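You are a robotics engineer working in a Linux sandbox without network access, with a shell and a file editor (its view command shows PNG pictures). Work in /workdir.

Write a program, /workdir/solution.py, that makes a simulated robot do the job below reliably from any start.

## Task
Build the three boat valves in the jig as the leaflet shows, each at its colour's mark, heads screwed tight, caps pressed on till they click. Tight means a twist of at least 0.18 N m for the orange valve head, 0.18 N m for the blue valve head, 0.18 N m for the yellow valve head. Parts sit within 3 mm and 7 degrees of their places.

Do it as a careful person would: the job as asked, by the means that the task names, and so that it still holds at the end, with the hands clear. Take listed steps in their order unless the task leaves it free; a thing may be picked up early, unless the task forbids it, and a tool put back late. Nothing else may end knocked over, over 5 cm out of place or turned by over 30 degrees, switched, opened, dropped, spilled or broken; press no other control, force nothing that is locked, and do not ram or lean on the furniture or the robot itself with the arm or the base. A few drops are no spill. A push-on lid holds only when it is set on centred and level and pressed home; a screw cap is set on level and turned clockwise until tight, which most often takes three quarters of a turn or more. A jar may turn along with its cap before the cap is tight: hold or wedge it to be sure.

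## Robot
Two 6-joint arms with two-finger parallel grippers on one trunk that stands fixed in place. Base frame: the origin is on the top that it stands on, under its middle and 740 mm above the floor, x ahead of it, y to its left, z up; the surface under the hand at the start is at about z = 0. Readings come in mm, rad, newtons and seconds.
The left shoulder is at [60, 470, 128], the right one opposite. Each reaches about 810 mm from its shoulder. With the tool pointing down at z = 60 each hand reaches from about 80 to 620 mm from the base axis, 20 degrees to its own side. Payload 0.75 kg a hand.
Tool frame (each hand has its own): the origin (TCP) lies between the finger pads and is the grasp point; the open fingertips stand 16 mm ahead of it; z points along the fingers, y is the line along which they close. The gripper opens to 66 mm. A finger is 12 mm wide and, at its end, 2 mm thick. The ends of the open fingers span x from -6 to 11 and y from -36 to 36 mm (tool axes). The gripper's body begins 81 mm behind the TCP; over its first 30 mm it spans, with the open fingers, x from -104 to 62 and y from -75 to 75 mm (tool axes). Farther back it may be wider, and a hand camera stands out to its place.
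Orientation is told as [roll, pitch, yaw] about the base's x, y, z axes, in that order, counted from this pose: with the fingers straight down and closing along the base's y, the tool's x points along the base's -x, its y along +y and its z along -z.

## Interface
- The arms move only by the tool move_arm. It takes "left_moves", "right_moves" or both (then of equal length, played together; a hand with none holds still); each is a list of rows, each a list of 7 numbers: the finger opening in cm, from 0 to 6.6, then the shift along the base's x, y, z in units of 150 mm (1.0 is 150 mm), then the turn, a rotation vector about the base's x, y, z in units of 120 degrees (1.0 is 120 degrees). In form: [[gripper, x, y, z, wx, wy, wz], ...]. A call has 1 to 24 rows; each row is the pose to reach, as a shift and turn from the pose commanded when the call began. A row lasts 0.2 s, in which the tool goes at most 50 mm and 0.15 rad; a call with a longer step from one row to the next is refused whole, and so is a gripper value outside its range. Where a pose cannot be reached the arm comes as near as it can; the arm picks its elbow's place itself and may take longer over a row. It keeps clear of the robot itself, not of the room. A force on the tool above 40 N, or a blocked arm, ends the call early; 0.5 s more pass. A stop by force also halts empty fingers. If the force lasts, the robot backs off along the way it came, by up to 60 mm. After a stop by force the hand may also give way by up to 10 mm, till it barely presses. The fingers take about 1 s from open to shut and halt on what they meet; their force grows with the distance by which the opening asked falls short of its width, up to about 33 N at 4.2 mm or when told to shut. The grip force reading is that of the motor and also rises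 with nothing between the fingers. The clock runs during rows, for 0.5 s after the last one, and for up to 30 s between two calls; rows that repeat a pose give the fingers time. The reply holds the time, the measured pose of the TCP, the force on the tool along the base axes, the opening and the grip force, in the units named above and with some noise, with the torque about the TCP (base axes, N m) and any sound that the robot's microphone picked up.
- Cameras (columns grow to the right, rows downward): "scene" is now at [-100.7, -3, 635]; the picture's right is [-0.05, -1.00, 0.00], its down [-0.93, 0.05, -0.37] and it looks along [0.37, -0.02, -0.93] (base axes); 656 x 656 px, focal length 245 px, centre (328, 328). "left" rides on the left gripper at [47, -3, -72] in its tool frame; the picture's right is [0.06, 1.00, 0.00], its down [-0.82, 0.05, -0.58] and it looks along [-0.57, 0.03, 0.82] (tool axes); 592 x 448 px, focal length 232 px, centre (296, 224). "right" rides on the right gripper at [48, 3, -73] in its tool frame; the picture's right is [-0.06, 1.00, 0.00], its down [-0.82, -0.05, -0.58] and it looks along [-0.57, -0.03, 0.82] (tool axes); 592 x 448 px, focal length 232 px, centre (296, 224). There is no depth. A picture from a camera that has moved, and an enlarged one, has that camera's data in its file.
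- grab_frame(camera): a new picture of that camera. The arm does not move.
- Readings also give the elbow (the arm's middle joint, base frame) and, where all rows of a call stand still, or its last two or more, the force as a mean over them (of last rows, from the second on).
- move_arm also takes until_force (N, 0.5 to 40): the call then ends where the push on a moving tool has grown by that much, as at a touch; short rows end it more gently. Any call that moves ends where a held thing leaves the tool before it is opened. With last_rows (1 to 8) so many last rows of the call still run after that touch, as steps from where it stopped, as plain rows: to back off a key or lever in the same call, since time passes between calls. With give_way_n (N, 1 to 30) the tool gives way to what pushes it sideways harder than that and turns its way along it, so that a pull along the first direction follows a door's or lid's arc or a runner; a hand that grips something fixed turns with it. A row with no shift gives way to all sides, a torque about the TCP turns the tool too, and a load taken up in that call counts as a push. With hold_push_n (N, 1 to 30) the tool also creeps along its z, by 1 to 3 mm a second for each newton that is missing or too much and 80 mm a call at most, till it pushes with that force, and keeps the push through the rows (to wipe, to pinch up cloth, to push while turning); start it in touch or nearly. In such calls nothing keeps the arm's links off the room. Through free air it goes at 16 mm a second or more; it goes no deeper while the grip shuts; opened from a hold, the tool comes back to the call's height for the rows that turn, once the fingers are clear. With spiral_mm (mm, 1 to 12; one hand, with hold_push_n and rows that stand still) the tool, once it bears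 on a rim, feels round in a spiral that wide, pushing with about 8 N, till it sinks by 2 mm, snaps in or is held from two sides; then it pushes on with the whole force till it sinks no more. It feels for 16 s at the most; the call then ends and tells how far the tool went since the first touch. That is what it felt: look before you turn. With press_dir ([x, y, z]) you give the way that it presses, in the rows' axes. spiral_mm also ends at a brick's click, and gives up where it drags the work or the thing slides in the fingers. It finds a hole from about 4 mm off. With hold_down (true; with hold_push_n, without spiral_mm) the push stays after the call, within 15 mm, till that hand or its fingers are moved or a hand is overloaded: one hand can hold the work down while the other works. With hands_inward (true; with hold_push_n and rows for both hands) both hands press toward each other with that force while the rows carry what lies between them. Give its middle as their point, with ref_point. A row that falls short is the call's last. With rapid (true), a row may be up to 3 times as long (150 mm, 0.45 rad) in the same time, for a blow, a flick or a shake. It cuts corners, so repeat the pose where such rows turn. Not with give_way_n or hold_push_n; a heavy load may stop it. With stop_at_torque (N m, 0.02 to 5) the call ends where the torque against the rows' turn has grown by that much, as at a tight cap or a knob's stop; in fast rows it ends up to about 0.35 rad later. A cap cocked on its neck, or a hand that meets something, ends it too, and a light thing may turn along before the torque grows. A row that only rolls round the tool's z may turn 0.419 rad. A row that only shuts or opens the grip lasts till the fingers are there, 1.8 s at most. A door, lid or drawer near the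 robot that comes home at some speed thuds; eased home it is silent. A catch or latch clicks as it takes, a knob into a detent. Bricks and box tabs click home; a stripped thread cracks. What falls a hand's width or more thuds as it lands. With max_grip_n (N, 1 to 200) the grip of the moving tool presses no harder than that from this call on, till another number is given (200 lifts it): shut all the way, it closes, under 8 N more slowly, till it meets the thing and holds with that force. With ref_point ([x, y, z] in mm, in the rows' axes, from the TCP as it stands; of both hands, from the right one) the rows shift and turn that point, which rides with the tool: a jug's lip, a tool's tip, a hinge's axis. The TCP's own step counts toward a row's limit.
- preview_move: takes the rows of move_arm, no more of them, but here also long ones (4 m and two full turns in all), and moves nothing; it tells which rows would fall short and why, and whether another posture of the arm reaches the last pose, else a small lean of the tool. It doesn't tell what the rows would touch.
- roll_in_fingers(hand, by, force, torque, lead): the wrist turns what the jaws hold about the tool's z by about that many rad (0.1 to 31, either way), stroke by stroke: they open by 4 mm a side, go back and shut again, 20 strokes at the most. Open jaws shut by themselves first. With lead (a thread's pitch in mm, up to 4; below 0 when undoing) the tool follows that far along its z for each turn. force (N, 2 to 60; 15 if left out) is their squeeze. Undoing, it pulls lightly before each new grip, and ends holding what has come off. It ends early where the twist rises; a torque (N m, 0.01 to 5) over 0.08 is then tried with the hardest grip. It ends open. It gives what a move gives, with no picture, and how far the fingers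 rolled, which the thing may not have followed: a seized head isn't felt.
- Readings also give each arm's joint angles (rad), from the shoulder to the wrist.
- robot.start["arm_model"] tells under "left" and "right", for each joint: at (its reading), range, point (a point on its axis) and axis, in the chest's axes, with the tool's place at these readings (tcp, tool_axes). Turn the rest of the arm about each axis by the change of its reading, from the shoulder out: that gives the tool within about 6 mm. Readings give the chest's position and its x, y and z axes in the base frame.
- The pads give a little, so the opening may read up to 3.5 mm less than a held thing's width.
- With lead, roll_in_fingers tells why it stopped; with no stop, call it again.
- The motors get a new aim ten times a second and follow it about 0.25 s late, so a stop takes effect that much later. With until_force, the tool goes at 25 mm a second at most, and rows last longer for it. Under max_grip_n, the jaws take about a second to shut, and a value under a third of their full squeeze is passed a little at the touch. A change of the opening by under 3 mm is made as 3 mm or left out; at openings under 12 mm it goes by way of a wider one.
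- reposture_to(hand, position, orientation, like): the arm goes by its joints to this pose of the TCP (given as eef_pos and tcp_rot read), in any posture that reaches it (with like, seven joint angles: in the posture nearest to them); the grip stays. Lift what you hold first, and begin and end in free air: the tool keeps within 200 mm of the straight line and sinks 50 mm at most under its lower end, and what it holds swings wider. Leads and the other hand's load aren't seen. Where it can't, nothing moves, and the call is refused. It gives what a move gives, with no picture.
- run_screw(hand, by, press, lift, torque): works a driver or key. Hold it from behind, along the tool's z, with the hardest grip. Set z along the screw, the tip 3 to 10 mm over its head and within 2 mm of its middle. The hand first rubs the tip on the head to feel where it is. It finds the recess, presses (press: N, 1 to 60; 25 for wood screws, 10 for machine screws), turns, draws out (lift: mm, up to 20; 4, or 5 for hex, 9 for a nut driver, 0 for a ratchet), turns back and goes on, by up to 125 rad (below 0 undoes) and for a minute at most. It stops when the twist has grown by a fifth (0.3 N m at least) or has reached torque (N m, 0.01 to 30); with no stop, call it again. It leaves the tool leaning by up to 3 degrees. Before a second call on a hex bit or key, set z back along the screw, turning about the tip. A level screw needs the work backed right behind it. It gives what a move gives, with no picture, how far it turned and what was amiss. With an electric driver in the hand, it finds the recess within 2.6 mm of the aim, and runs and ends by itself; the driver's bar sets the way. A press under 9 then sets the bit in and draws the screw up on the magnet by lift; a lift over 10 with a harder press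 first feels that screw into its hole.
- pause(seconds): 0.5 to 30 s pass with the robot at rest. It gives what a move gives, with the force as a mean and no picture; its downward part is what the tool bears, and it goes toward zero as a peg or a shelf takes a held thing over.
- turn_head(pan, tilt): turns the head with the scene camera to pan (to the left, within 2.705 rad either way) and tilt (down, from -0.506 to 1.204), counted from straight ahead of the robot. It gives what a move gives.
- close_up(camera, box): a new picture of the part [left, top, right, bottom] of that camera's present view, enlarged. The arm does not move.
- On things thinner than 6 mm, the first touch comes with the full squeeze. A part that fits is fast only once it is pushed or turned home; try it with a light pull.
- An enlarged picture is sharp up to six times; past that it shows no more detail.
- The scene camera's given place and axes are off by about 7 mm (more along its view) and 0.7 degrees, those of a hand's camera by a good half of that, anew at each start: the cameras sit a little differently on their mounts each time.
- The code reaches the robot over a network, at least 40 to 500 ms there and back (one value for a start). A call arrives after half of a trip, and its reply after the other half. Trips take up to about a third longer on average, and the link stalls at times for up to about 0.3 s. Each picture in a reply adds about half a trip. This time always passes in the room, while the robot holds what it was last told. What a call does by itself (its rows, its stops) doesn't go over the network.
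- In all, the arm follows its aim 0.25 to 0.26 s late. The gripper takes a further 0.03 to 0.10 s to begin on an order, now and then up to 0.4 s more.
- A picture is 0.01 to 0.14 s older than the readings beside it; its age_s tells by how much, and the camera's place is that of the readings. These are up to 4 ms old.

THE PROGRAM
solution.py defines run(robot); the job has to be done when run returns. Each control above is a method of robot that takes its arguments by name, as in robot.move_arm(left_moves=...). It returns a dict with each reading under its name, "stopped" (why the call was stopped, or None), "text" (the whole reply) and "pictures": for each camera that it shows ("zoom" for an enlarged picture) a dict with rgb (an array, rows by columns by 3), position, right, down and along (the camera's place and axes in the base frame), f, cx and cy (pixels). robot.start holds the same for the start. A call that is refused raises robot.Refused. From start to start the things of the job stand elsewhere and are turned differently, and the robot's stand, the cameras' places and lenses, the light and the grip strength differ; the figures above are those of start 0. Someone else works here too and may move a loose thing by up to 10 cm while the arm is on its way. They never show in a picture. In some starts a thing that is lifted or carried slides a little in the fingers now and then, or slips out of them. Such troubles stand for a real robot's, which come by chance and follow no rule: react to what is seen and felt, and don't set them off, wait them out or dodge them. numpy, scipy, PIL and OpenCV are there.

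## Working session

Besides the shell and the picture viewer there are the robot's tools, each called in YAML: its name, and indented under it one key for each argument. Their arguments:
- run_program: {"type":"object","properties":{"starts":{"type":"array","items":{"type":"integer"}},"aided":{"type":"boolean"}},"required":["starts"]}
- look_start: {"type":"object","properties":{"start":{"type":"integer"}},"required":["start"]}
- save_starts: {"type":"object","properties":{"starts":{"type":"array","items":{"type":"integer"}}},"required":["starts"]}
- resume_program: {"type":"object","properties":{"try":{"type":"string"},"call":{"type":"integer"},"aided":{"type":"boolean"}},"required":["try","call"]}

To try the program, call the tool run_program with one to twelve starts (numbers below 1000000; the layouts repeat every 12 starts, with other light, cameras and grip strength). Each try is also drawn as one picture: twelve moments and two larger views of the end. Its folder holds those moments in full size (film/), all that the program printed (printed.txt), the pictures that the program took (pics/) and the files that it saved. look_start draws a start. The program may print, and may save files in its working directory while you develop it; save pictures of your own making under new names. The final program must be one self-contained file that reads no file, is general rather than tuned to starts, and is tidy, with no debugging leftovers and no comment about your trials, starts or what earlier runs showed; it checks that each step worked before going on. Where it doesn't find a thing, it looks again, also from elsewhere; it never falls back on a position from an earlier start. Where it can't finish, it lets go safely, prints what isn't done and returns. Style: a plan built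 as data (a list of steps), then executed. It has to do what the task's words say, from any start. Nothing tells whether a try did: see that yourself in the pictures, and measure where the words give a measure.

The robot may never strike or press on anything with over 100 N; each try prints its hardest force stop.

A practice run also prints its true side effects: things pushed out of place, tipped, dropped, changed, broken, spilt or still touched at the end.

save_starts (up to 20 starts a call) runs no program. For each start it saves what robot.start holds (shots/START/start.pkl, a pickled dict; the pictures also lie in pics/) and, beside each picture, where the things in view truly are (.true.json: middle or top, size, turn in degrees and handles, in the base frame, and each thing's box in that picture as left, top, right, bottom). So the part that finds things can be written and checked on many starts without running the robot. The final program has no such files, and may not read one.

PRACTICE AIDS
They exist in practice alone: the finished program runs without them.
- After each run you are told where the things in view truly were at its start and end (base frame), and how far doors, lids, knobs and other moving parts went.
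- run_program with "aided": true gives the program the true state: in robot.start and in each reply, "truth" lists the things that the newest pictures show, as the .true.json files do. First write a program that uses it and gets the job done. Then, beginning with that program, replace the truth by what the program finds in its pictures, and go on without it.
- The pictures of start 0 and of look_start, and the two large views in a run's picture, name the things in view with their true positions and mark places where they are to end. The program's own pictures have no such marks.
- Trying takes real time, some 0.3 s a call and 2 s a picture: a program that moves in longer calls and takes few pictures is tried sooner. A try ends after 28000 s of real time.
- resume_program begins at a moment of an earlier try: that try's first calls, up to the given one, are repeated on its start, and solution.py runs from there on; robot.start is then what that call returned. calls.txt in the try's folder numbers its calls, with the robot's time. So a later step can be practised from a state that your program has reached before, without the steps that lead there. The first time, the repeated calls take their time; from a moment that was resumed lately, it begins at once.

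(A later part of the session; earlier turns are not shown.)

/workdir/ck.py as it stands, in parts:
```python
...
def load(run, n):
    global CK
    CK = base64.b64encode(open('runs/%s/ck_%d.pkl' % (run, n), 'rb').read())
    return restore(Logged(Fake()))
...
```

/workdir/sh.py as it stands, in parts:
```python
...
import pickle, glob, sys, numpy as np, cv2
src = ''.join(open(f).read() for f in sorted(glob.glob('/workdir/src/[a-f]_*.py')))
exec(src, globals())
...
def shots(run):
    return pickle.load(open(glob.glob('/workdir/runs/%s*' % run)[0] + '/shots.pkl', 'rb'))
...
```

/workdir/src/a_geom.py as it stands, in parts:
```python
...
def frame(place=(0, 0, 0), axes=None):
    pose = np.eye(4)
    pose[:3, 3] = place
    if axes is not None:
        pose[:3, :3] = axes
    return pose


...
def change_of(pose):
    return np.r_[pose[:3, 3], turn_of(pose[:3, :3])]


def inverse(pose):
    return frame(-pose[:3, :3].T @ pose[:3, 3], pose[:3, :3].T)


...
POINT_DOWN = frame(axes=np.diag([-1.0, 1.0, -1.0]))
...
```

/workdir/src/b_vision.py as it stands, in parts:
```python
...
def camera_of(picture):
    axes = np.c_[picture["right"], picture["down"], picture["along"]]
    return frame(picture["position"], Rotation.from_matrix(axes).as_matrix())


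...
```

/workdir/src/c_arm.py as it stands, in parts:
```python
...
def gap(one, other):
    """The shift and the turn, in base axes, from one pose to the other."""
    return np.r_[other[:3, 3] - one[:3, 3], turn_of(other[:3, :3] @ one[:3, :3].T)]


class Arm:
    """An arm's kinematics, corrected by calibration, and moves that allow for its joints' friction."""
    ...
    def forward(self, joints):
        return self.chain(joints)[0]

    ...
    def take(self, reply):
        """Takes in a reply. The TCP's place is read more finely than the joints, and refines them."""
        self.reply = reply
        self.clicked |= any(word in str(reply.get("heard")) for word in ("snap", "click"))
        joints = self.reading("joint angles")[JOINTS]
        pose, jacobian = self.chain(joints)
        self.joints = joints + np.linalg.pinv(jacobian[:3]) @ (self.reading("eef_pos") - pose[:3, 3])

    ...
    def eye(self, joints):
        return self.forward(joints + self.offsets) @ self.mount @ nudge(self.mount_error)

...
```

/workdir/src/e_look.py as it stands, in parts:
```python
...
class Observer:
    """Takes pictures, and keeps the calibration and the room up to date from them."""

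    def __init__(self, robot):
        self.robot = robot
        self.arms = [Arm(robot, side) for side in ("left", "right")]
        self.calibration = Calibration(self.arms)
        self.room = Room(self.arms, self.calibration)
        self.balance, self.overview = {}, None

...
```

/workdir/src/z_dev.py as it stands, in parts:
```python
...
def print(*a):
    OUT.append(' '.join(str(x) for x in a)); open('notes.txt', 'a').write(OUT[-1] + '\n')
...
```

```bash
cd /workdir && grep -n "pocket_of\|POCKET\|def marks_in" -n src/*.py | head -40; sed -n '/^def marks_in/,/^def /p' src/b_vision.py; sed -n '/def pocket/,/^$/p' src/d_room.py; sed -n 245,270p runs/042_start200/notes.txt | cut -c1-260
```

```text
src/a_geom.py:160:POCKET_PITCH, POCKET_HALF = 95.0, np.array([33.5, 27.5])
src/a_geom.py:165:def jig_pieces(pocket_of):
src/a_geom.py:167:    pockets = [[rectangle(0, y, *POCKET_HALF, z) for z in PLUMB_HEIGHTS]
src/a_geom.py:168:               + [rectangle(0, y, *(POCKET_HALF + JIG_BEVEL), JIG_TOP)] for y in pocket_of.values()]
src/a_geom.py:171:    marks = [(Piece([rectangle(MARK_X, y, *MARK_HALF, JIG_TOP)]), colour) for colour, y in pocket_of.items()]
src/b_vision.py:350:def marks_in(shot):
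src/b_vision.py:369:        slots = np.round(local[:, 1] / POCKET_PITCH) * POCKET_PITCH
src/b_vision.py:398:def jig_near(shot, guess, pocket_of):
src/b_vision.py:400:    patches = {colour: rectangle(MARK_X, y, 3, 21, JIG_TOP)[::4] for colour, y in pocket_of.items()}
src/b_vision.py:401:    patches["white"] = np.vstack([rectangle(0, y, 24, 19, JIG_FLOOR)[::4] for y in pocket_of.values()])
src/d_room.py:111:        self.loose, self.built, self.pocket_of = [], {colour: [] for colour in COLOURS}, {}
src/d_room.py:116:        return self.calibration.jig @ upright(0, self.pocket_of[colour], JIG_FLOOR, np.pi / 2)
src/d_room.py:153:        if self.pocket_of:
src/e_look.py:71:        fit = shot.fit(jig_pieces(self.room.pocket_of), guess, [30, 30, 30, 0.1, 0.1, 0.1], (14, 12, 8, 5, 3, 2, 2))
src/e_look.py:90:                pose, self.room.pocket_of = marks
src/e_look.py:104:            mark = rectangle(MARK_X, self.room.pocket_of[shade], *np.add(MARK_HALF, 1.5), JIG_TOP)
src/e_look.py:207:        fit = shot.fit(jig_pieces(self.room.pocket_of), self.calibration.jig, doubt, (10, 8, 5, 3, 2))
src/f_work.py:136:                    learnt += self.learn_jig(shot, jig_near(shot, self.calibration.jig, self.room.pocket_of))
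src/z_dev.py:47:        e = finger_edges(66) if tag == 'fingers' else shot.edges(pieces or jig_pieces(DEV['B'].room.pocket_of), fit.pose)
src/z_dev.py:62:             room={k: getattr(B.room, k) for k in ('pocket_of', 'leaflet', 'rail', 'misses', 'patches')}, lost=B.lost and B.lost.__dict__, upset=B.upset, balance=B.balance, n=DEV['n'], k=DEV['k'],
src/z_dev.py:98:                      balance=shot.balance, tool=arm.tool, width=arm.width, side=arm.side, truth=DEV['robot'].truth, jig=self.calibration.jig, pocket_of=dict(self.room.pocket_of),
def marks_in(shot):
    """A first pose of the jig, and where each colour's pocket lies along it, from its three marks."""
    spots = {}
    for colour in COLOURS:
        mask = (shot.masks[colour] * shot.clear).astype(np.uint8)
        spots[colour] = []
        for contour in cv2.findContours(mask, cv2.RETR_EXTERNAL, cv2.CHAIN_APPROX_SIMPLE)[0]:
            middle, sides, _ = cv2.minAreaRect(shot.on_level(contour[:, 0] + 0.5, JIG_TOP)[:, :2].astype(np.float32))
            if 35 < max(sides) < 62 and 5 < min(sides) < 21:
                spots[colour].append(np.array(middle))
    rows = [(a, b, c) for a in spots[COLOURS[0]] for b in spots[COLOURS[1]] for c in spots[COLOURS[2]]]
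    for row in rows:
        middle = np.mean(row, axis=0)
        way = max(row, key=lambda spot: np.linalg.norm(spot - middle)) - middle
        poses = [upright(*middle, 0, np.arctan2(-way[0], way[1]) + half) @ frame((-MARK_X, 0, 0))
                 for half in (0, np.pi)]
        pose = max(poses, key=lambda pose: shot.sample(shot.masks["dark"], shot.project(
            rectangle(-MARK_X, 0, 3, 130, JIG_TOP), pose)).mean())
        local = carry(inverse(pose), np.c_[row, np.zeros(3)])
        slots = np.round(local[:, 1] / POCKET_PITCH) * POCKET_PITCH
        if len(set(slots)) == 3 and np.abs(local[:, :2] - np.c_[np.full(3, MARK_X), slots]).max() < 10:
            return pose, dict(zip(COLOURS, slots))
    return None


def table_ends(shot):
    def pocket(self, colour):
        """The pose of a base that sits in this colour's pocket."""
        return self.calibration.jig @ upright(0, self.pocket_of[colour], JIG_FLOOR, np.pi / 2)

[389] #55 held yellow base sup 0.77 n 206 [ 360.51 -194.55   -0.68] yaw 6.6 tilt 0.3 TRUE [371.0, -199.0, 17.0] yaw -173.0 tilt 0 err [-10.48   4.36  -0.68]
[389] held change [-2.05 -0.3   0.67  0.04 -0.34  0.6 ] 33.8
[389] tips [ 0.16 -3.04 24.2 ]
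[391] preview 
[391] travel right 24 1
[394] #56 held yellow base sup 0.80 n 207 [ 163.28 -197.81   34.29] yaw -90.0 tilt 0.6 TRUE [171.0, -199.0, 51.0] yaw 90.0 tilt 0 err [-7.69  1.36  0.28]
[394] held change [-0.   -0.06  0.16 -0.06  0.06  0.3 ] 33.8
[394] #57 jig sup 0.97 n 265 [161.52 -99.21   0.9 ] yaw 0.1 tilt 0.4 
[394] jig off [-0.63  1.36  1.11 -0.36  0.05  0.07]
[400] press 3.9/0/-0/1.4 3.0/0/-0/1.2 1.3/0/1/1.9 0.5/0/-1/1.1 -0.9/0/-3/1.2
[409] press 7.9/0/-2/0.6 7.0/0/-2/0.7 5.1/0/-1/1.5 3.0/0/-1/0.7 1.6/0/-0/0.6 0.5/0/-1/0.4 0.3/0/0/0.4
[415] press 8.4/0/0/0.5 6.3/0/1/0.6 4.9/0/-0/0.8 2.8/0/-1/0.8 0.9/0/-0/0.5 -0.9/0/0/0.2
[415] set yellow base -0.9259849448007174
[419] #58 jig sup 0.92 n 264 [161.83 -99.3    0.27] yaw 0.1 tilt 0.2 
[419] jig off [-0.33  1.23  0.15 -0.16  0.19  0.04]
[419] #59 yellow base sup 0.85 n 203 [ 161.36 -194.09   13.53] yaw 90.4 tilt 0.2 TRUE [169.0, -195.0, 30.0] yaw 91.0 tilt 0 err [-7.6   0.95  0.53]
[419] base off [-0.67  0.17 -0.01  0.   -0.05  0.34]
```

```bash
cd /workdir && python3 - <<'E'
import pickle, numpy as np, glob
np.set_printoptions(precision=3, suppress=True, linewidth=200)
L = pickle.load(open('runs/042_start200/log.pkl','rb'))
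print([ (t['name'], t['centre'], t['yaw']) for t in L[-1]['reply']['truth'] if 'base' in t['name'] or 'jig' in t['name']])
S = pickle.load(open('runs/042_start200/shots.pkl','rb'))
print(S[-1]['pocket_of'], S[-1]['jig'])
for e in L:
    r = e['reply']
    if 392 <= e['n'] <= 419:
        t = [x for x in (r.get('truth') or []) if x['name'].startswith('yellow') and x['name'].endswith('base')]
        print(e['n'], e['call'], r.get('right_eef_pos'), r.get('right_joint angles'), r.get('right_contact_force'), t and (t[0]['centre'], t[0]['yaw'], t[0]['tilt']))
E
cat src/a_geom.py | sed -n 60,190p
```

```text
[('orange valve base', [170.0, -5.0, 30.0], 90.0), ('blue valve base', [169.0, -100.0, 30.0], 90.0), ('yellow valve base', [169.0, -195.0, 30.0], 91.0)]
{'orange': np.float64(95.0), 'blue': np.float64(0.0), 'yellow': np.float64(-95.0)} [[   1.      -0.001    0.     162.268]
 [   0.001    1.       0.    -100.488]
 [   0.       0.       1.       0.389]
 [   0.       0.       0.       1.   ]]
392 move_arm [171.0, -193.7, 110.4] [1.196, -0.155, 0.0, 2.152, -0.012, 1.084, 1.072] [1.6, 3.5, -1.0] ([172.0, -195.0, 86.0], 90.0, 3)
393 move_arm [171.0, -196.3, 75.4] [1.183, -0.072, 0.0, 2.19, 0.005, 1.016, 1.045] [-0.8, 0.7, 1.5] ([171.0, -199.0, 51.0], 90.0, 0)
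394 grab_frame None None None ([171.0, -199.0, 51.0], 90.0, 0)
395 move_arm [169.5, -192.8, 70.3] [1.189, -0.058, 0.0, 2.196, 0.01, 0.991, 1.052] [0.6, 1.0, 0.9] ([170.0, -195.0, 46.0], 90.0, 0)
396 move_arm [167.8, -192.7, 68.9] [1.197, -0.054, 0.0, 2.196, 0.003, 0.991, 1.058] [0.0, -1.3, 1.0] ([168.0, -195.0, 45.0], 91.0, 0)
397 move_arm [168.0, -192.4, 68.0] [1.197, -0.051, 0.0, 2.196, 0.003, 0.988, 1.056] [-0.3, 0.0, 1.0] ([168.0, -195.0, 44.0], 91.0, 0)
398 move_arm [169.5, -190.6, 66.4] [1.192, -0.045, 0.0, 2.196, 0.009, 0.974, 1.052] [1.0, 0.8, 2.8] ([170.0, -193.0, 42.0], 90.0, 0)
399 move_arm [169.4, -191.4, 65.5] [1.192, -0.044, 0.0, 2.197, 0.009, 0.976, 1.051] [0.2, 0.7, 0.6] ([170.0, -194.0, 41.0], 90.0, 0)
400 move_arm [169.2, -193.7, 64.1] [1.192, -0.044, 0.0, 2.204, 0.007, 0.974, 1.051] [1.0, 3.3, -1.1] ([170.0, -196.0, 40.0], 90.0, 0)
401 move_arm [169.2, -193.8, 72.7] [1.19, -0.056, 0.0, 2.182, 0.005, 1.018, 1.051] [-1.1, 1.0, -3.3] ([170.0, -196.0, 49.0], 90.0, 1)
402 move_arm [168.1, -191.1, 73.3] [1.197, -0.065, 0.0, 2.19, 0.005, 0.995, 1.051] [1.9, 4.0, -0.9] ([169.0, -193.0, 49.0], 91.0, 0)
403 move_arm [168.6, -192.6, 72.9] [1.196, -0.065, 0.0, 2.192, 0.007, 0.998, 1.051] [-0.5, -0.8, -0.3] ([169.0, -195.0, 49.0], 91.0, 0)
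404 move_arm [168.5, -192.8, 72.0] [1.194, -0.061, 0.0, 2.192, 0.007, 0.998, 1.051] [-1.2, -1.5, 0.0] ([169.0, -195.0, 48.0], 91.0, 0)
405 move_arm [169.6, -191.1, 70.2] [1.194, -0.056, 0.0, 2.192, 0.007, 0.986, 1.052] [0.2, 1.1, 0.4] ([170.0, -193.0, 46.0], 90.0, 0)
406 move_arm [169.6, -193.0, 68.0] [1.19, -0.054, 0.0, 2.199, 0.007, 0.984, 1.052] [0.1, -0.1, 0.6] ([170.0, -195.0, 44.0], 90.0, 0)
407 move_arm [169.7, -192.8, 66.6] [1.19, -0.049, 0.0, 2.199, 0.007, 0.981, 1.052] [0.4, 0.4, 1.1] ([170.0, -195.0, 42.0], 90.0, 0)
408 move_arm [169.5, -192.8, 65.5] [1.19, -0.047, 0.0, 2.201, 0.007, 0.977, 1.052] [0.2, 1.4, 0.2] ([170.0, -195.0, 41.0], 90.0, 0)
409 move_arm [169.2, -192.9, 65.3] [1.192, -0.047, 0.0, 2.201, 0.007, 0.977, 1.054] [0.0, 1.5, 2.0] ([170.0, -195.0, 41.0], 90.0, 0)
410 move_arm [169.1, -193.0, 63.4] [1.192, -0.042, 0.0, 2.204, 0.007, 0.97, 1.047] [0.2, -0.5, 1.6] ([170.0, -195.0, 39.0], 91.0, 0)
411 move_arm [169.6, -192.1, 61.3] [1.192, -0.037, 0.0, 2.206, 0.007, 0.962, 1.045] [0.1, -0.3, 2.2] ([170.0, -195.0, 37.0], 91.0, 0)
412 move_arm [169.6, -191.9, 60.0] [1.194, -0.037, 0.0, 2.211, 0.003, 0.951, 1.059] [0.2, 1.3, 1.1] ([170.0, -194.0, 36.0], 90.0, 0)
413 move_arm [168.8, -193.2, 57.8] [1.196, -0.033, 0.0, 2.217, 0.003, 0.948, 1.063] [1.0, 0.9, 0.8] ([169.0, -196.0, 34.0], 90.0, 0)
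414 move_arm [168.9, -192.1, 55.9] [1.196, -0.028, 0.0, 2.217, 0.005, 0.937, 1.054] [0.5, -0.2, 1.2] ([170.0, -195.0, 32.0], 90.0, 0)
415 move_arm [169.0, -192.4, 54.1] [1.19, -0.023, 0.0, 2.217, 0.012, 0.937, 1.04] [-1.5, -1.0, 1.5] ([169.0, -195.0, 30.0], 91.0, 0)
416 move_arm [169.0, -192.4, 54.2] [1.19, -0.023, 0.0, 2.217, 0.012, 0.939, 1.042] [0.4, -0.4, -2.6] ([169.0, -195.0, 30.0], 91.0, 0)
417 move_arm [169.0, -192.4, 54.3] [1.19, -0.023, 0.0, 2.217, 0.012, 0.939, 1.044] [0.1, -0.6, -0.4] ([169.0, -195.0, 30.0], 91.0, 0)
418 move_arm [169.1, -192.4, 90.2] [1.19, -0.087, 0.0, 2.152, 0.012, 1.073, 1.044] [0.0, 0.0, -1.6] ([169.0, -195.0, 30.0], 91.0, 0)
419 grab_frame None None None ([169.0, -195.0, 30.0], 91.0, 0)


def change_of(pose):
    return np.r_[pose[:3, 3], turn_of(pose[:3, :3])]


def inverse(pose):
    return frame(-pose[:3, :3].T @ pose[:3, 3], pose[:3, :3].T)


def carry(pose, points):
    return np.asarray(points, float) @ pose[:3, :3].T + pose[:3, 3]


def lifted(pose, height):
    return frame((0, 0, height)) @ pose


def on_table(pose):
    return upright(*pose[:2, 3], 0, yaw_of(pose))


def yaw_of(pose):
    return np.arctan2(-pose[0, 1], pose[1, 1])


def tilt_of(pose):
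    return np.arccos(np.clip(pose[2, 2], -1, 1))


def wrap(angle, period=2 * np.pi):
    return (angle + period / 2) % period - period / 2


def heading(way):
    return np.arctan2(way[1], way[0])


def apart(one, other):
    """Level distance between two poses."""
    return float(np.linalg.norm(one[:2, 3] - other[:2, 3]))


def by_cost(options):
    """The items of (cost, item) pairs, the cheapest first."""
    return [item for _, item in sorted(options, key=lambda option: option[0])]


POINT_DOWN = frame(axes=np.diag([-1.0, 1.0, -1.0]))


# ------------------------------------------------------------------ shapes of the parts and the jig

def circle(radius, z, flat=np.inf):
    angle = np.linspace(0, 2 * np.pi, 72, endpoint=False)
    return np.c_[np.clip(radius * np.cos(angle), -flat, flat), radius * np.sin(angle), np.full(72, float(z))]


def circles(*profile):
    return [circle(*ring) for ring in profile]


def rectangle(x, y, half_x, half_y, z):
    corners = np.array([(1, -1), (1, 1), (-1, 1), (-1, -1), (1, -1)]) * (half_x, half_y) + (x, y)
    sides = [np.linspace(a, b, 18, endpoint=False) for a, b in zip(corners, corners[1:])]
    return np.c_[np.vstack(sides), np.full(72, float(z))]


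# A convex piece of a thing, given by loops of points. Its holes are seen from above and its hollows from
# below, where all their loops overlap; its creases are seen on the side that faces the camera.
# Pieces are listed from the bottom up.
Piece = namedtuple("Piece", "loops holes hollows creases", defaults=((), (), ()))

SEAL_BORE = circles((19.7, 8), (18.5, 6.8), (18.5, 1), (19.6, 0))
SHAPES = {
    "base": [Piece(circles((33, 0, 27), (33, 5, 27))),
             Piece(circles((22, 6.5), (22, 18)), creases=circles((22, 18))),
             Piece(circles((17.4, 26), (17.4, 32.9), (16.3, 34)), holes=[circles((14.3, 34), (13, 32.6))])],
    "poppet": [Piece(circles((12, 0), (12, 3.4))),
               Piece(circles((6, 4.3), (6, 24.5), (4.5, 26)))],
    "seal": [Piece(circles((23.5, 0), (23.5, 6.5), (22.3, 8)), holes=[SEAL_BORE], hollows=[SEAL_BORE])],
    "head": [Piece(circles((24, 0), (24, 14.6), (22.8, 16)), hollows=[circles((18.2, 0))]),
             Piece(circles((12.6, 16), (12.6, 26.5), (11.3, 28)), holes=[circles((8, 28))])],
    "cap": [Piece(circles((17.5, 0), (17.5, 14.4), (16.1, 16)), hollows=[circles((13.1, 0))],
                  creases=circles((17.5, 14.4)))],
}
RADIUS = {kind: max(np.hypot(*loop[:, :2].T).max() for piece in shape for loop in piece.loops)
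          for kind, shape in SHAPES.items()}
HEIGHT = {kind: shape[-1].loops[-1][0, 2] for kind, shape in SHAPES.items()}
NECK_TOP = HEIGHT["base"]

# Heights of a part's underside over the pocket's floor: where it first meets the jig or the valve,
# where it rests when it is set on, and where it ends.
ENTRY = {"base": 7.0, "poppet": 34.0, "seal": 34.0, "head": 34.0, "cap": 54.0}
REST = {"base": 0.0, "poppet": 20.0, "seal": 32.0, "head": 32.0, "cap": 43.0}
SEAT = {"base": 0.0, "poppet": 20.0, "seal": 18.0, "head": 26.0, "cap": 42.0}

COLOURS = ("orange", "blue", "yellow")
JIG_HALF = np.array([53.0, 147.0])
JIG_FLOOR, JIG_TOP, JIG_BEVEL = 13.0, 20.0, 1.8
POCKET_PITCH, POCKET_HALF = 95.0, np.array([33.5, 27.5])
MARK_X, MARK_HALF = -43.3, (6.5, 25.0)
PLUMB_HEIGHTS = (JIG_FLOOR, JIG_TOP - JIG_BEVEL)


def jig_pieces(pocket_of):
    """The jig's frame with its pockets, and the coloured marks, as (piece, colour) pairs."""
    pockets = [[rectangle(0, y, *POCKET_HALF, z) for z in PLUMB_HEIGHTS]
               + [rectangle(0, y, *(POCKET_HALF + JIG_BEVEL), JIG_TOP)] for y in pocket_of.values()]
    block = [rectangle(0, 0, *JIG_HALF, z) for z in PLUMB_HEIGHTS]
    block.append(rectangle(0, 0, *(JIG_HALF - JIG_BEVEL), JIG_TOP))
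    marks = [(Piece([rectangle(MARK_X, y, *MARK_HALF, JIG_TOP)]), colour) for colour, y in pocket_of.items()]
    return [(Piece(block, holes=pockets), "dark")] + marks


def part_points(kind):
    return np.vstack([loop[::6] for piece in SHAPES[kind] for loop in piece.loops])


def part_pieces(kind, colour, height=0.0):
    """A part, raised by a height, as (piece, colour) pairs."""
    return [(Piece(*([np.add(loops, (0, 0, height)) for loops in field] for field in piece)), colour)
            for piece in SHAPES[kind]]


# One finger in the tool frame, y counted from its inner face: the two corners of its tip,
# and the ways that its edges run back from them.
TIP_FRONT, TIP_BACK = np.array([7.8, 0.0, 16.7]), np.array([-1.6, -0.2, 16.3])
TIP_THICK = np.array([0.0, 2.35, 0.0])
EDGE_FRONT, EDGE_BACK = np.array([0.21, 0.408, -1.0]), np.array([-0.373, 0.106, -1.0])
TIP_AHEAD = 16.5
```

```bash
cd /workdir && ls runs/042_start200/pics | head -20; ls runs/042_start200/pics | wc -l; cat runs/042_start200/pics/$(ls runs/042_start200/pics | grep json | sed -n 30p); sed -n 178,184p runs/042_start200/calls.txt | cut -c1-200; python3 - <<'E'
import pickle, numpy as np
L = pickle.load(open('runs/042_start200/log.pkl','rb'))
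for e in L[179:182]:
    print(e['n'], {k: v for k, v in e['reply'].items() if k not in ('truth',)})
E
```

```text
000_left.json
000_left.png
000_right.json
000_right.png
000_scene.json
000_scene.png
005_scene.json
005_scene.png
006_zoom.json
006_zoom.png
007_zoom.json
007_zoom.png
008_zoom.json
008_zoom.png
009_zoom.json
009_zoom.png
010_left.json
010_left.png
014_left.json
014_left.png
158
{"position": [126.8, 57.9, 158.4], "right": [-0.9437, 0.3306, 0.0145], "down": [0.2476, 0.6761, 0.6938], "along": [0.2196, 0.6584, -0.72], "f": 232.1, "cx": 296.0, "cy": 224.0, "age_s": 0.099}178 243.5 s preview_move
179 247.7 s move_arm
180 249.1 s move_arm
181 249.2 s grab_frame
182 250.6 s move_arm
183 251.8 s move_arm
184 253.0 s move_arm
180 {'stopped': None, 'text': "time: 249.1\nleft_eef_pos: [333.0, 479.3, 241.0]\nleft_tcp_rot: [0.009, -0.042, 0.023]\nleft_contact_force: [0.3, 0.2, 0.1]\nleft_mean force: [-0.16, -0.31, 0.29]\nleft_torque: [0.0, -0.02, 0.0]\nleft_grip_width: 42.8\nleft_grip_force: 0.0\nleft_joint angles: [-0.026, -0.311, 0.0, 1.854, -0.009, 1.559, -0.005]\nleft_elbow: [24.9, 469.1, 432.1]\nright_eef_pos: [167.3, -195.9, 75.7]\nright_tcp_rot: [-0.012, 0.0, 2.679]\nright_contact_force: [0.4, 0.2, 1.5]\nright_mean force: [0.62, 0.17, 0.78]\nright_torque: [-0.08, 0.03, -0.03]\nright_grip_width: 34.0\nright_grip_force: 22.2\nright_joint angles: [1.199, -0.079, 0.0, 2.197, -0.003, 1.011, -1.478]\nright_elbow: [73.0, -437.2, 432.0]\nright joints allow a turn about the tool's z of: [4.538, -1.571]\nchest position: [0.1, 0.1, 128.0]\nchest axes: [[1.0, 0.0, 0.0], [0.0, 1.0, 0.0], [0.0, 0.0, 1.0]]\nhead pan, tilt: [0.0, 1.051]", 'time': 249.1, 'left_eef_pos': [333.0, 479.3, 241.0], 'left_tcp_rot': [0.009, -0.042, 0.023], 'left_contact_force': [0.3, 0.2, 0.1], 'left_mean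 force': [-0.16, -0.31, 0.29], 'left_torque': [0.0, -0.02, 0.0], 'left_grip_width': 42.8, 'left_grip_force': 0.0, 'left_joint angles': [-0.026, -0.311, 0.0, 1.854, -0.009, 1.559, -0.005], 'left_elbow': [24.9, 469.1, 432.1], 'right_eef_pos': [167.3, -195.9, 75.7], 'right_tcp_rot': [-0.012, 0.0, 2.679], 'right_contact_force': [0.4, 0.2, 1.5], 'right_mean force': [0.62, 0.17, 0.78], 'right_torque': [-0.08, 0.03, -0.03], 'right_grip_width': 34.0, 'right_grip_force': 22.2, 'right_joint angles': [1.199, -0.079, 0.0, 2.197, -0.003, 1.011, -1.478], 'right_elbow': [73.0, -437.2, 432.0], "right joints allow a turn about the tool's z of": [4.538, -1.571], 'chest position': [0.1, 0.1, 128.0], 'chest axes': [[1.0, 0.0, 0.0], [0.0, 1.0, 0.0], [0.0, 0.0, 1.0]], 'head pan, tilt': [0.0, 1.051]}
181 {'stopped': None, 'text': 'taken', 'taken': ''}
182 {'stopped': None, 'text': "time: 250.6\nleft_eef_pos: [333.0, 479.3, 241.0]\nleft_tcp_rot: [0.009, -0.042, 0.023]\nleft_contact_force: [-0.1, -0.1, 0.2]\nleft_torque: [0.04, 0.02, -0.03]\nleft_grip_width: 42.8\nleft_grip_force: 0.1\nleft_joint angles: [-0.026, -0.311, 0.0, 1.854, -0.009, 1.559, -0.005]\nleft_elbow: [24.9, 469.1, 432.1]\nright_eef_pos: [167.7, -192.3, 68.7]\nright_tcp_rot: [-0.024, -0.004, 2.678]\nright_contact_force: [0.8, 0.1, 1.6]\nright_torque: [-0.13, 0.02, 0.07]\nright_grip_width: 34.0\nright_grip_force: 22.8\nright_joint angles: [1.199, -0.061, 0.0, 2.206, 0.002, 0.972, -1.478]\nright_elbow: [75.1, -432.1, 431.1]\nright joints allow a turn about the tool's z of: [4.538, -1.571]\nchest position: [0.1, 0.1, 128.0]\nchest axes: [[1.0, 0.0, 0.0], [0.0, 1.0, 0.0], [0.0, 0.0, 1.0]]\nhead pan, tilt: [0.0, 1.051]", 'time': 250.6, 'left_eef_pos': [333.0, 479.3, 241.0], 'left_tcp_rot': [0.009, -0.042, 0.023], 'left_contact_force':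 [-0.1, -0.1, 0.2], 'left_torque': [0.04, 0.02, -0.03], 'left_grip_width': 42.8, 'left_grip_force': 0.1, 'left_joint angles': [-0.026, -0.311, 0.0, 1.854, -0.009, 1.559, -0.005], 'left_elbow': [24.9, 469.1, 432.1], 'right_eef_pos': [167.7, -192.3, 68.7], 'right_tcp_rot': [-0.024, -0.004, 2.678], 'right_contact_force': [0.8, 0.1, 1.6], 'right_torque': [-0.13, 0.02, 0.07], 'right_grip_width': 34.0, 'right_grip_force': 22.8, 'right_joint angles': [1.199, -0.061, 0.0, 2.206, 0.002, 0.972, -1.478], 'right_elbow': [75.1, -432.1, 431.1], "right joints allow a turn about the tool's z of": [4.538, -1.571], 'chest position': [0.1, 0.1, 128.0], 'chest axes': [[1.0, 0.0, 0.0], [0.0, 1.0, 0.0], [0.0, 0.0, 1.0]], 'head pan, tilt': [0.0, 1.051]}
```

```bash
cd /workdir && cat > t_mount.py <<'E'
import pickle, sys, json, glob, numpy as np
src = ''.join(open(f).read() for f in sorted(glob.glob('src/[a-f]_*.py')))
def note(*a): pass
exec(src)
np.set_printoptions(precision=2, suppress=True, linewidth=200)
run = sys.argv[1]
start = pickle.load(open(f'runs/{run}/start.pkl','rb'))
class R: pass
robot = R(); robot.start = start
arms = {s: Arm(robot, s) for s in ('left', 'right')}
L = pickle.load(open(f'runs/{run}/log.pkl','rb'))
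files = sorted(glob.glob(f'runs/{run}/pics/*.json'))
files = [f for f in files if not f.split('/')[-1].startswith('000') and ('left' in f or 'right' in f) and 'true' not in f]
files.sort(key=lambda f: int(f.split('/')[-1].split('_')[0]))
last = start; i = 0
def true_tool(r, s):
    return frame(r[s + '_eef_pos'], Rotation.from_euler('xyz', r[s + '_tcp_rot']).as_matrix()) @ POINT_DOWN
for s, a in arms.items():
    print(s, 'start mount', change_of(a.mount), 'by reading', change_of(inverse(true_tool(start, s)) @ camera_of(start['pictures'][s])), 'model-vs-reading', gap(a.forward(a.joints), true_tool(start, s)) * [1,1,1,57.3,57.3,57.3])
for e in L:
    if 'time' in e['reply']: last = e['reply']
    if e['call'] == 'grab_frame' and e['args']['camera'] != 'scene':
        s = e['args']['camera']; a = arms[s]; a.take(last)
        p = json.load(open(files[i])); i += 1
        cam = camera_of(p)
        tool_pic = cam @ inverse(a.mount)
        print(e['n'], s, files[i-1][-16:], 'j6 %.2f' % a.joints[5], 'pic-vs-take', gap(a.forward(a.joints), tool_pic) * [1,1,1,57.3,57.3,57.3], 'reading-vs-take', (gap(a.forward(a.joints), true_tool(last, s)) * 57.3)[3:], 'mount', (inverse(true_tool(last, s)) @ cam)[:3, 3])
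E
python3 t_mount.py 042_start200
```

```text
left start mount [ 48.07  -2.04 -73.55  -0.49  -0.46   1.46] by reading [ 48.15  -1.91 -73.5   -0.49  -0.46   1.46] model-vs-reading [ 0.   -0.    0.    0.07  0.06  0.05]
right start mount [ 47.44   1.38 -72.49  -0.47  -0.5    1.58] by reading [ 47.45   1.28 -72.49  -0.47  -0.5    1.58] model-vs-reading [ 0.    0.   -0.   -0.03  0.   -0.08]
9 left cs/010_left.json j6 -0.02 pic-vs-take [-0.18 -0.22  0.1  -0.08 -0.01  0.02] reading-vs-take [-0.01  0.    0.01] mount [ 48.27  -2.18 -73.63]
12 left cs/014_left.json j6 0.83 pic-vs-take [-0.61 -0.49 -0.24 -0.05 -0.03 -0.06] reading-vs-take [ 0.04 -0.01 -0.08] mount [ 48.38  -2.73 -73.27]
14 left cs/016_left.json j6 1.50 pic-vs-take [ 0.17 -0.11  0.21  0.   -0.06  0.08] reading-vs-take [0.04 0.05 0.09] mount [ 48.05  -2.1  -73.67]
17 left cs/020_left.json j6 -0.80 pic-vs-take [-1.24  0.72  0.11  0.02  0.02  0.04] reading-vs-take [ 0.01 -0.04  0.01] mount [ 48.23  -3.42 -73.62]
19 left cs/022_left.json j6 -0.51 pic-vs-take [-1.24  0.22  0.07  0.01  0.11  0.01] reading-vs-take [ 0.06  0.09 -0.05] mount [ 48.37  -3.32 -73.75]
21 left cs/025_left.json j6 -1.68 pic-vs-take [-0.84  1.43  0.06  0.06  0.08  0.05] reading-vs-take [0.04 0.   0.1 ] mount [ 47.73  -3.54 -73.54]
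24 left cs/029_left.json j6 0.55 pic-vs-take [-0.85 -0.21  0.21 -0.03 -0.01  0.03] reading-vs-take [-0.03 -0.01  0.09] mount [ 48.45  -2.78 -73.75]
26 right s/031_right.json j6 -0.01 pic-vs-take [-0.22 -0.12 -0.11  0.02  0.    0.05] reading-vs-take [ 0.03 -0.01 -0.03] mount [ 47.65   1.21 -72.4 ]
28 right s/034_right.json j6 0.70 pic-vs-take [-0.94 -0.18  0.14  0.07 -0.02  0.08] reading-vs-take [ 0.1  -0.03  0.01] mount [ 48.27   1.74 -72.66]
30 right s/037_right.json j6 1.36 pic-vs-take [ 0.11  0.26  0.18  0.09  0.02 -0.01] reading-vs-take [ 0.04  0.05 -0.12] mount [ 47.38   1.49 -72.66]
33 right s/041_right.json j6 -1.08 pic-vs-take [-0.84 -2.31  0.2  -0.01 -0.05  0.04] reading-vs-take [ 0.03  0.03 -0.02] mount [ 49.14   3.07 -72.78]
35 right s/044_right.json j6 -1.96 pic-vs-take [ 0.43 -2.76  0.03 -0.05 -0.02  0.11] reading-vs-take [0.02 0.01 0.02] mount [ 48.53   3.77 -72.54]
38 right s/048_right.json j6 0.43 pic-vs-take [-1.01 -0.55  0.35  0.02 -0.03  0.01] reading-vs-take [ 0.07 -0.07 -0.12] mount [ 48.4    1.71 -72.94]
45 left cs/056_left.json j6 -0.05 pic-vs-take [-0.48 -0.13  0.36  0.01 -0.05 -0.08] reading-vs-take [ 0.08  0.01 -0.12] mount [ 48.6   -2.23 -73.85]
47 left cs/059_left.json j6 -0.04 pic-vs-take [-0.13 -0.14 -0.   -0.06 -0.04  0.07] reading-vs-take [ 0.03 -0.06  0.02] mount [ 48.17  -2.13 -73.55]
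55 left cs/068_left.json j6 -0.05 pic-vs-take [-0.12 -0.48  0.11 -0.04 -0.03 -0.01] reading-vs-take [ 0.03  0.04 -0.03] mount [ 48.17  -2.49 -73.59]
61 left cs/076_left.json j6 -0.35 pic-vs-take [-1.08  0.57 -0.17  0.01  0.03  0.1 ] reading-vs-take [0.04 0.05 0.13] mount [ 48.54  -3.19 -73.36]
83 left cs/102_left.json j6 -0.35 pic-vs-take [-1.34  0.36  0.21 -0.01  0.07 -0.03] reading-vs-take [ 0.05  0.03 -0.06] mount [ 48.34  -3.4  -73.69]
89 right s/110_right.json j6 0.14 pic-vs-take [-1.33 -1.34  0.36  0.    0.02  0.04] reading-vs-take [ 0.03 -0.01 -0.07] mount [ 48.98   2.17 -73.13]
91 right s/112_right.json j6 0.14 pic-vs-take [-1.37 -1.36 -0.07  0.01 -0.    0.01] reading-vs-take [-0.01  0.04 -0.03] mount [ 49.16   2.32 -72.66]
110 right s/133_right.json j6 0.16 pic-vs-take [-1.52 -1.37 -0.04 -0.03 -0.03  0.05] reading-vs-take [ 0.02 -0.04 -0.08] mount [ 49.11   2.33 -72.77]
130 right s/156_right.json j6 -0.10 pic-vs-take [-0.65 -0.16 -0.08 -0.03 -0.05  0.1 ] reading-vs-take [-0.05 -0.1   0.08] mount [ 48.05   1.48 -72.45]
132 right s/158_right.json j6 -0.13 pic-vs-take [-0.51 -0.17  0.45  0.01 -0.02 -0.03] reading-vs-take [-0.01 -0.05 -0.05] mount [ 47.92   1.43 -72.98]
140 right s/167_right.json j6 -0.13 pic-vs-take [-0.92 -0.45  0.23 -0.04 -0.04  0.08] reading-vs-take [-0.07 -0.03 -0.01] mount [ 48.48   1.34 -72.73]
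145 right s/173_right.json j6 0.72 pic-vs-take [-0.96 -0.13  0.19  0.01  0.03  0.03] reading-vs-take [-0.07  0.01 -0.03] mount [ 48.36   1.63 -72.67]
163 right s/192_right.json j6 0.73 pic-vs-take [-0.8  -0.41  0.32  0.02  0.03  0.03] reading-vs-take [-0.    0.09 -0.04] mount [ 48.4    1.41 -72.78]
166 right s/196_right.json j6 -0.05 pic-vs-take [-0.87 -0.75  0.09  0.01 -0.04  0.1 ] reading-vs-take [ 0.01 -0.02  0.01] mount [ 48.54   1.69 -72.58]
168 right s/198_right.json j6 -0.03 pic-vs-take [-1.52 -1.1   0.29 -0.    0.02  0.11] reading-vs-take [-0.01  0.05  0.06] mount [ 49.19   2.11 -72.8 ]
176 right s/206_right.json j6 -0.02 pic-vs-take [-1.22 -0.71 -0.07  0.01 -0.05  0.07] reading-vs-take [0.03 0.01 0.  ] mount [ 48.69   2.08 -72.45]
181 right s/212_right.json j6 -1.48 pic-vs-take [-0.15 -2.88 -0.05  0.01 -0.07  0.11] reading-vs-take [0.04 0.02 0.06] mount [ 48.47   4.01 -72.55]
216 right s/250_right.json j6 0.10 pic-vs-take [-0.73  0.05 -0.29  0.01 -0.01  0.06] reading-vs-take [ 0.05 -0.01 -0.02] mount [ 47.9    1.89 -72.23]
218 right s/252_right.json j6 0.11 pic-vs-take [-0.96 -0.46  0.12  0.04 -0.03  0.06] reading-vs-take [0.08 0.   0.07] mount [ 48.44   1.8  -72.64]
225 right s/260_right.json j6 0.12 pic-vs-take [-1.24 -0.44 -0.2  -0.01  0.07 -0.03] reading-vs-take [ 0.04  0.09 -0.02] mount [ 48.61   2.   -72.33]
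230 right s/265_right.json j6 -1.38 pic-vs-take [-0.23 -2.72  0.15 -0.01 -0.13  0.15] reading-vs-take [-0.02 -0.01  0.11] mount [ 48.57   3.85 -72.74]
270 right s/308_right.json j6 0.11 pic-vs-take [-0.97 -0.45  0.14 -0.03 -0.02  0.08] reading-vs-take [-0.03 -0.02  0.03] mount [ 48.45   1.7  -72.64]
272 right s/310_right.json j6 0.11 pic-vs-take [-1.15 -0.35  0.1   0.   -0.03  0.02] reading-vs-take [-0.   -0.08 -0.07] mount [ 48.47   1.8  -72.64]
280 right s/319_right.json j6 0.11 pic-vs-take [-0.79 -0.51  0.17  0.05 -0.08  0.1 ] reading-vs-take [ 0.03 -0.1   0.02] mount [ 48.36   1.45 -72.68]
285 right s/324_right.json j6 -1.16 pic-vs-take [-0.48 -3.01  0.04  0.03 -0.03  0.02] reading-vs-take [ 0.03 -0.02 -0.11] mount [ 49.24   3.74 -72.56]
317 right s/358_right.json j6 0.11 pic-vs-take [-0.99 -0.7   0.23  0.   -0.01  0.05] reading-vs-take [ 0.04 -0.02 -0.01] mount [ 48.58   1.54 -72.78]
319 right s/360_right.json j6 0.12 pic-vs-take [-0.8  -0.54  0.07 -0.01 -0.02  0.07] reading-vs-take [-0.   -0.01 -0.02] mount [ 48.38   1.48 -72.58]
328 right s/369_right.json j6 0.12 pic-vs-take [-1.01 -0.28  0.12  0.04 -0.02  0.  ] reading-vs-take [ 0.07  0.02 -0.12] mount [ 48.38   1.84 -72.63]
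333 right s/375_right.json j6 -1.15 pic-vs-take [-0.57 -2.96 -0.07 -0.03 -0.05  0.03] reading-vs-take [-0.01 -0.01 -0.02] mount [ 49.11   3.84 -72.49]
369 right s/412_right.json j6 0.11 pic-vs-take [-0.92 -0.59  0.19  0.02 -0.    0.02] reading-vs-take [ 0.02  0.02 -0.12] mount [ 48.53   1.5  -72.69]
380 right s/424_right.json j6 -1.11 pic-vs-take [-1.18 -2.11 -0.   -0.05 -0.01  0.14] reading-vs-take [-0.04 -0.02  0.09] mount [ 49.18   2.99 -72.47]
382 right s/426_right.json j6 -1.09 pic-vs-take [-1.08 -2.11 -0.06  0.   -0.02  0.07] reading-vs-take [-0.03  0.01  0.02] mount [ 49.26   2.92 -72.46]
389 right s/433_right.json j6 -1.09 pic-vs-take [-1.2  -1.99 -0.01 -0.04 -0.    0.06] reading-vs-take [-0.05 -0.01 -0.06] mount [ 49.1    2.92 -72.5 ]
394 right s/439_right.json j6 1.05 pic-vs-take [-0.29  0.15  0.4   0.09  0.01  0.01] reading-vs-take [ 0.09  0.02 -0.16] mount [ 47.71   1.44 -72.89]
419 right s/465_right.json j6 1.04 pic-vs-take [-0.06  0.07  0.11  0.05 -0.01  0.03] reading-vs-take [ 0.04 -0.07  0.03] mount [ 47.42   1.43 -72.65]
```

```bash
cd /workdir && cat > t_mount2.py <<'E'
import pickle, sys, json, glob, os, numpy as np
src = ''.join(open(f).read() for f in sorted(glob.glob('src/[a-f]_*.py')))
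def note(*a): pass
exec(src)
np.set_printoptions(precision=2, suppress=True, linewidth=200)
def true_tool(r, s):
    return frame(r[s + '_eef_pos'], Rotation.from_euler('xyz', r[s + '_tcp_rot']).as_matrix()) @ POINT_DOWN
for run in sorted(glob.glob('runs/038*') + glob.glob('runs/042*')):
    if not os.path.exists(run + '/start.pkl'): continue
    start = pickle.load(open(f'{run}/start.pkl','rb'))
    class R: pass
    robot = R(); robot.start = start
    arms = {s: Arm(robot, s) for s in ('left', 'right')}
    L = pickle.load(open(f'{run}/log.pkl','rb'))
    files = [f for f in glob.glob(f'{run}/pics/*.json') if not f.split('/')[-1].startswith('000') and ('left' in f or 'right' in f) and 'true' not in f]
    files.sort(key=lambda f: int(f.split('/')[-1].split('_')[0]))
    last = start; i = 0; D = {'left': [], 'right': []}
    for e in L:
        if 'time' in e['reply']: last = e['reply']
        if e['call'] == 'grab_frame' and e['args']['camera'] != 'scene':
            if i >= len(files): break
            s = e['args']['camera']; a = arms[s]; a.take(last)
            p = json.load(open(files[i])); i += 1
            tool_pic = camera_of(p) @ inverse(a.mount)
            D[s].append((tool_pic[:3, :3], gap(a.forward(a.joints), tool_pic), gap(true_tool(last, s), tool_pic)))
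    for s in D:
        A = np.vstack([np.c_[np.eye(3), R_] for R_, _, _ in D[s]]); b = np.concatenate([g[:3] for _, g, _ in D[s]])
        x = np.linalg.lstsq(A, b, rcond=1e-2)[0]; res = (b - A @ x).reshape(-1, 3)
        print(run[5:], s, len(D[s]), 'max level gap %.1f' % np.hypot(*b.reshape(-1, 3)[:, :2].T).max(), 'c', x[:3], 'res rms', res.std(0), 'max', np.abs(res).max(0), 'rot sd joints', np.std([g[3:] for _, g, _ in D[s]], 0) * 57.3, 'rot sd read', np.std([g[3:] for _, _, g in D[s]], 0) * 57.3)
E
python3 t_mount2.py
```

```text
038_start112 left 82 max level gap 1.7 c [-0.09  0.67  0.27] res rms [0.16 0.16 0.14] max [0.43 0.43 0.37] rot sd joints [0.05 0.09 0.05] rot sd read [0.06 0.08 0.04]
038_start112 right 47 max level gap 2.0 c [-0.2  -0.91 -0.28] res rms [0.19 0.17 0.13] max [0.45 0.43 0.34] rot sd joints [0.08 0.08 0.05] rot sd read [0.08 0.09 0.04]
038_start113 left 51 max level gap 1.2 c [-0.36  0.47  0.35] res rms [0.14 0.15 0.17] max [0.31 0.4  0.56] rot sd joints [0.04 0.05 0.04] rot sd read [0.04 0.06 0.04]
038_start113 right 221 max level gap 1.5 c [ 0.14 -0.75 -0.21] res rms [0.15 0.15 0.15] max [0.58 0.52 0.68] rot sd joints [0.05 0.06 0.05] rot sd read [0.05 0.07 0.04]
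038_start114 left 62 max level gap 0.9 c [-0.5  -0.14  0.35] res rms [0.16 0.19 0.18] max [0.43 0.39 0.41] rot sd joints [0.03 0.04 0.04] rot sd read [0.04 0.04 0.03]
038_start114 right 60 max level gap 2.4 c [ 1.02 -0.1  -0.13] res rms [0.16 0.15 0.17] max [0.37 0.38 0.56] rot sd joints [0.04 0.05 0.05] rot sd read [0.05 0.05 0.04]
038_start115 left 28 max level gap 1.8 c [-0.13  0.75  0.65] res rms [0.14 0.16 0.14] max [0.27 0.34 0.37] rot sd joints [0.06 0.11 0.05] rot sd read [0.07 0.11 0.04]
038_start115 right 95 max level gap 2.2 c [-0.12 -1.08 -0.56] res rms [0.16 0.14 0.17] max [0.41 0.41 0.51] rot sd joints [0.05 0.06 0.07] rot sd read [0.06 0.06 0.06]
038_start116 left 32 max level gap 1.3 c [-0.04 -0.55  0.61] res rms [0.13 0.17 0.16] max [0.31 0.45 0.37] rot sd joints [0.09 0.08 0.05] rot sd read [0.1  0.09 0.04]
038_start116 right 94 max level gap 2.8 c [ 0.36  1.28 -0.53] res rms [0.16 0.16 0.19] max [0.49 0.47 0.4 ] rot sd joints [0.05 0.05 0.05] rot sd read [0.06 0.06 0.04]
038_start117 left 47 max level gap 1.4 c [-0.27  0.57  0.55] res rms [0.15 0.16 0.16] max [0.28 0.35 0.52] rot sd joints [0.04 0.03 0.04] rot sd read [0.05 0.04 0.04]
038_start117 right 80 max level gap 2.3 c [ 0.01 -1.2  -0.47] res rms [0.14 0.14 0.14] max [0.4  0.41 0.4 ] rot sd joints [0.04 0.03 0.04] rot sd read [0.04 0.05 0.04]
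038_start118 left 44 max level gap 0.9 c [-0.46  0.18  0.36] res rms [0.14 0.16 0.19] max [0.38 0.38 0.41] rot sd joints [0.04 0.04 0.04] rot sd read [0.04 0.04 0.03]
038_start118 right 85 max level gap 1.6 c [ 0.65 -0.49 -0.22] res rms [0.15 0.16 0.14] max [0.38 0.46 0.38] rot sd joints [0.06 0.05 0.05] rot sd read [0.06 0.06 0.04]
038_start119 left 66 max level gap 1.6 c [-0.29  0.75  0.21] res rms [0.16 0.16 0.21] max [0.49 0.41 0.75] rot sd joints [0.04 0.05 0.04] rot sd read [0.04 0.05 0.04]
038_start119 right 67 max level gap 2.6 c [ 0.17 -1.14 -0.77] res rms [0.15 0.18 0.14] max [0.46 0.45 0.41] rot sd joints [0.06 0.05 0.06] rot sd read [0.06 0.05 0.06]
038_start120 left 36 max level gap 1.3 c [0.33 0.33 0.87] res rms [0.13 0.14 0.17] max [0.33 0.29 0.34] rot sd joints [0.05 0.04 0.04] rot sd read [0.05 0.05 0.04]
038_start120 right 161 max level gap 2.7 c [-1.   -0.61 -0.38] res rms [0.16 0.15 0.18] max [0.42 0.4  0.5 ] rot sd joints [0.11 0.1  0.05] rot sd read [0.1  0.1  0.04]
038_start121 left 66 max level gap 1.5 c [0.11 0.61 0.67] res rms [0.15 0.16 0.15] max [0.37 0.41 0.45] rot sd joints [0.03 0.04 0.04] rot sd read [0.04 0.04 0.03]
038_start121 right 75 max level gap 2.4 c [-0.37 -1.12 -0.29] res rms [0.16 0.14 0.16] max [0.5  0.31 0.41] rot sd joints [0.03 0.04 0.05] rot sd read [0.04 0.04 0.04]
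038_start122 left 60 max level gap 1.4 c [-0.02  0.76  0.44] res rms [0.14 0.14 0.14] max [0.44 0.35 0.36] rot sd joints [0.04 0.07 0.04] rot sd read [0.05 0.08 0.04]
038_start122 right 74 max level gap 2.8 c [-0.42 -1.23 -0.18] res rms [0.18 0.14 0.18] max [0.45 0.42 0.5 ] rot sd joints [0.05 0.06 0.04] rot sd read [0.06 0.06 0.04]
038_start123 left 49 max level gap 1.1 c [0.51 0.21 0.49] res rms [0.16 0.13 0.16] max [0.4  0.34 0.43] rot sd joints [0.05 0.07 0.04] rot sd read [0.06 0.07 0.04]
038_start123 right 86 max level gap 2.4 c [-0.96 -0.08 -0.32] res rms [0.15 0.16 0.17] max [0.33 0.48 0.41] rot sd joints [0.04 0.05 0.04] rot sd read [0.06 0.06 0.04]
042_start200 left 12 max level gap 1.7 c [-0.33  0.64  0.16] res rms [0.11 0.12 0.16] max [0.21 0.23 0.3 ] rot sd joints [0.04 0.05 0.05] rot sd read [0.04 0.05 0.04]
042_start200 right 36 max level gap 3.0 c [ 0.33 -1.36 -0.83] res rms [0.15 0.16 0.16] max [0.33 0.53 0.4 ] rot sd joints [0.03 0.03 0.04] rot sd read [0.03 0.04 0.04]
042_start206 left 12 max level gap 1.4 c [0.53 0.41 0.6 ] res rms [0.12 0.1  0.19] max [0.22 0.17 0.33] rot sd joints [0.06 0.09 0.06] rot sd read [0.06 0.1  0.05]
042_start206 right 20 max level gap 2.9 c [-1.27 -0.48 -0.88] res rms [0.14 0.14 0.19] max [0.3  0.28 0.48] rot sd joints [0.04 0.06 0.04] rot sd read [0.06 0.06 0.05]
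```

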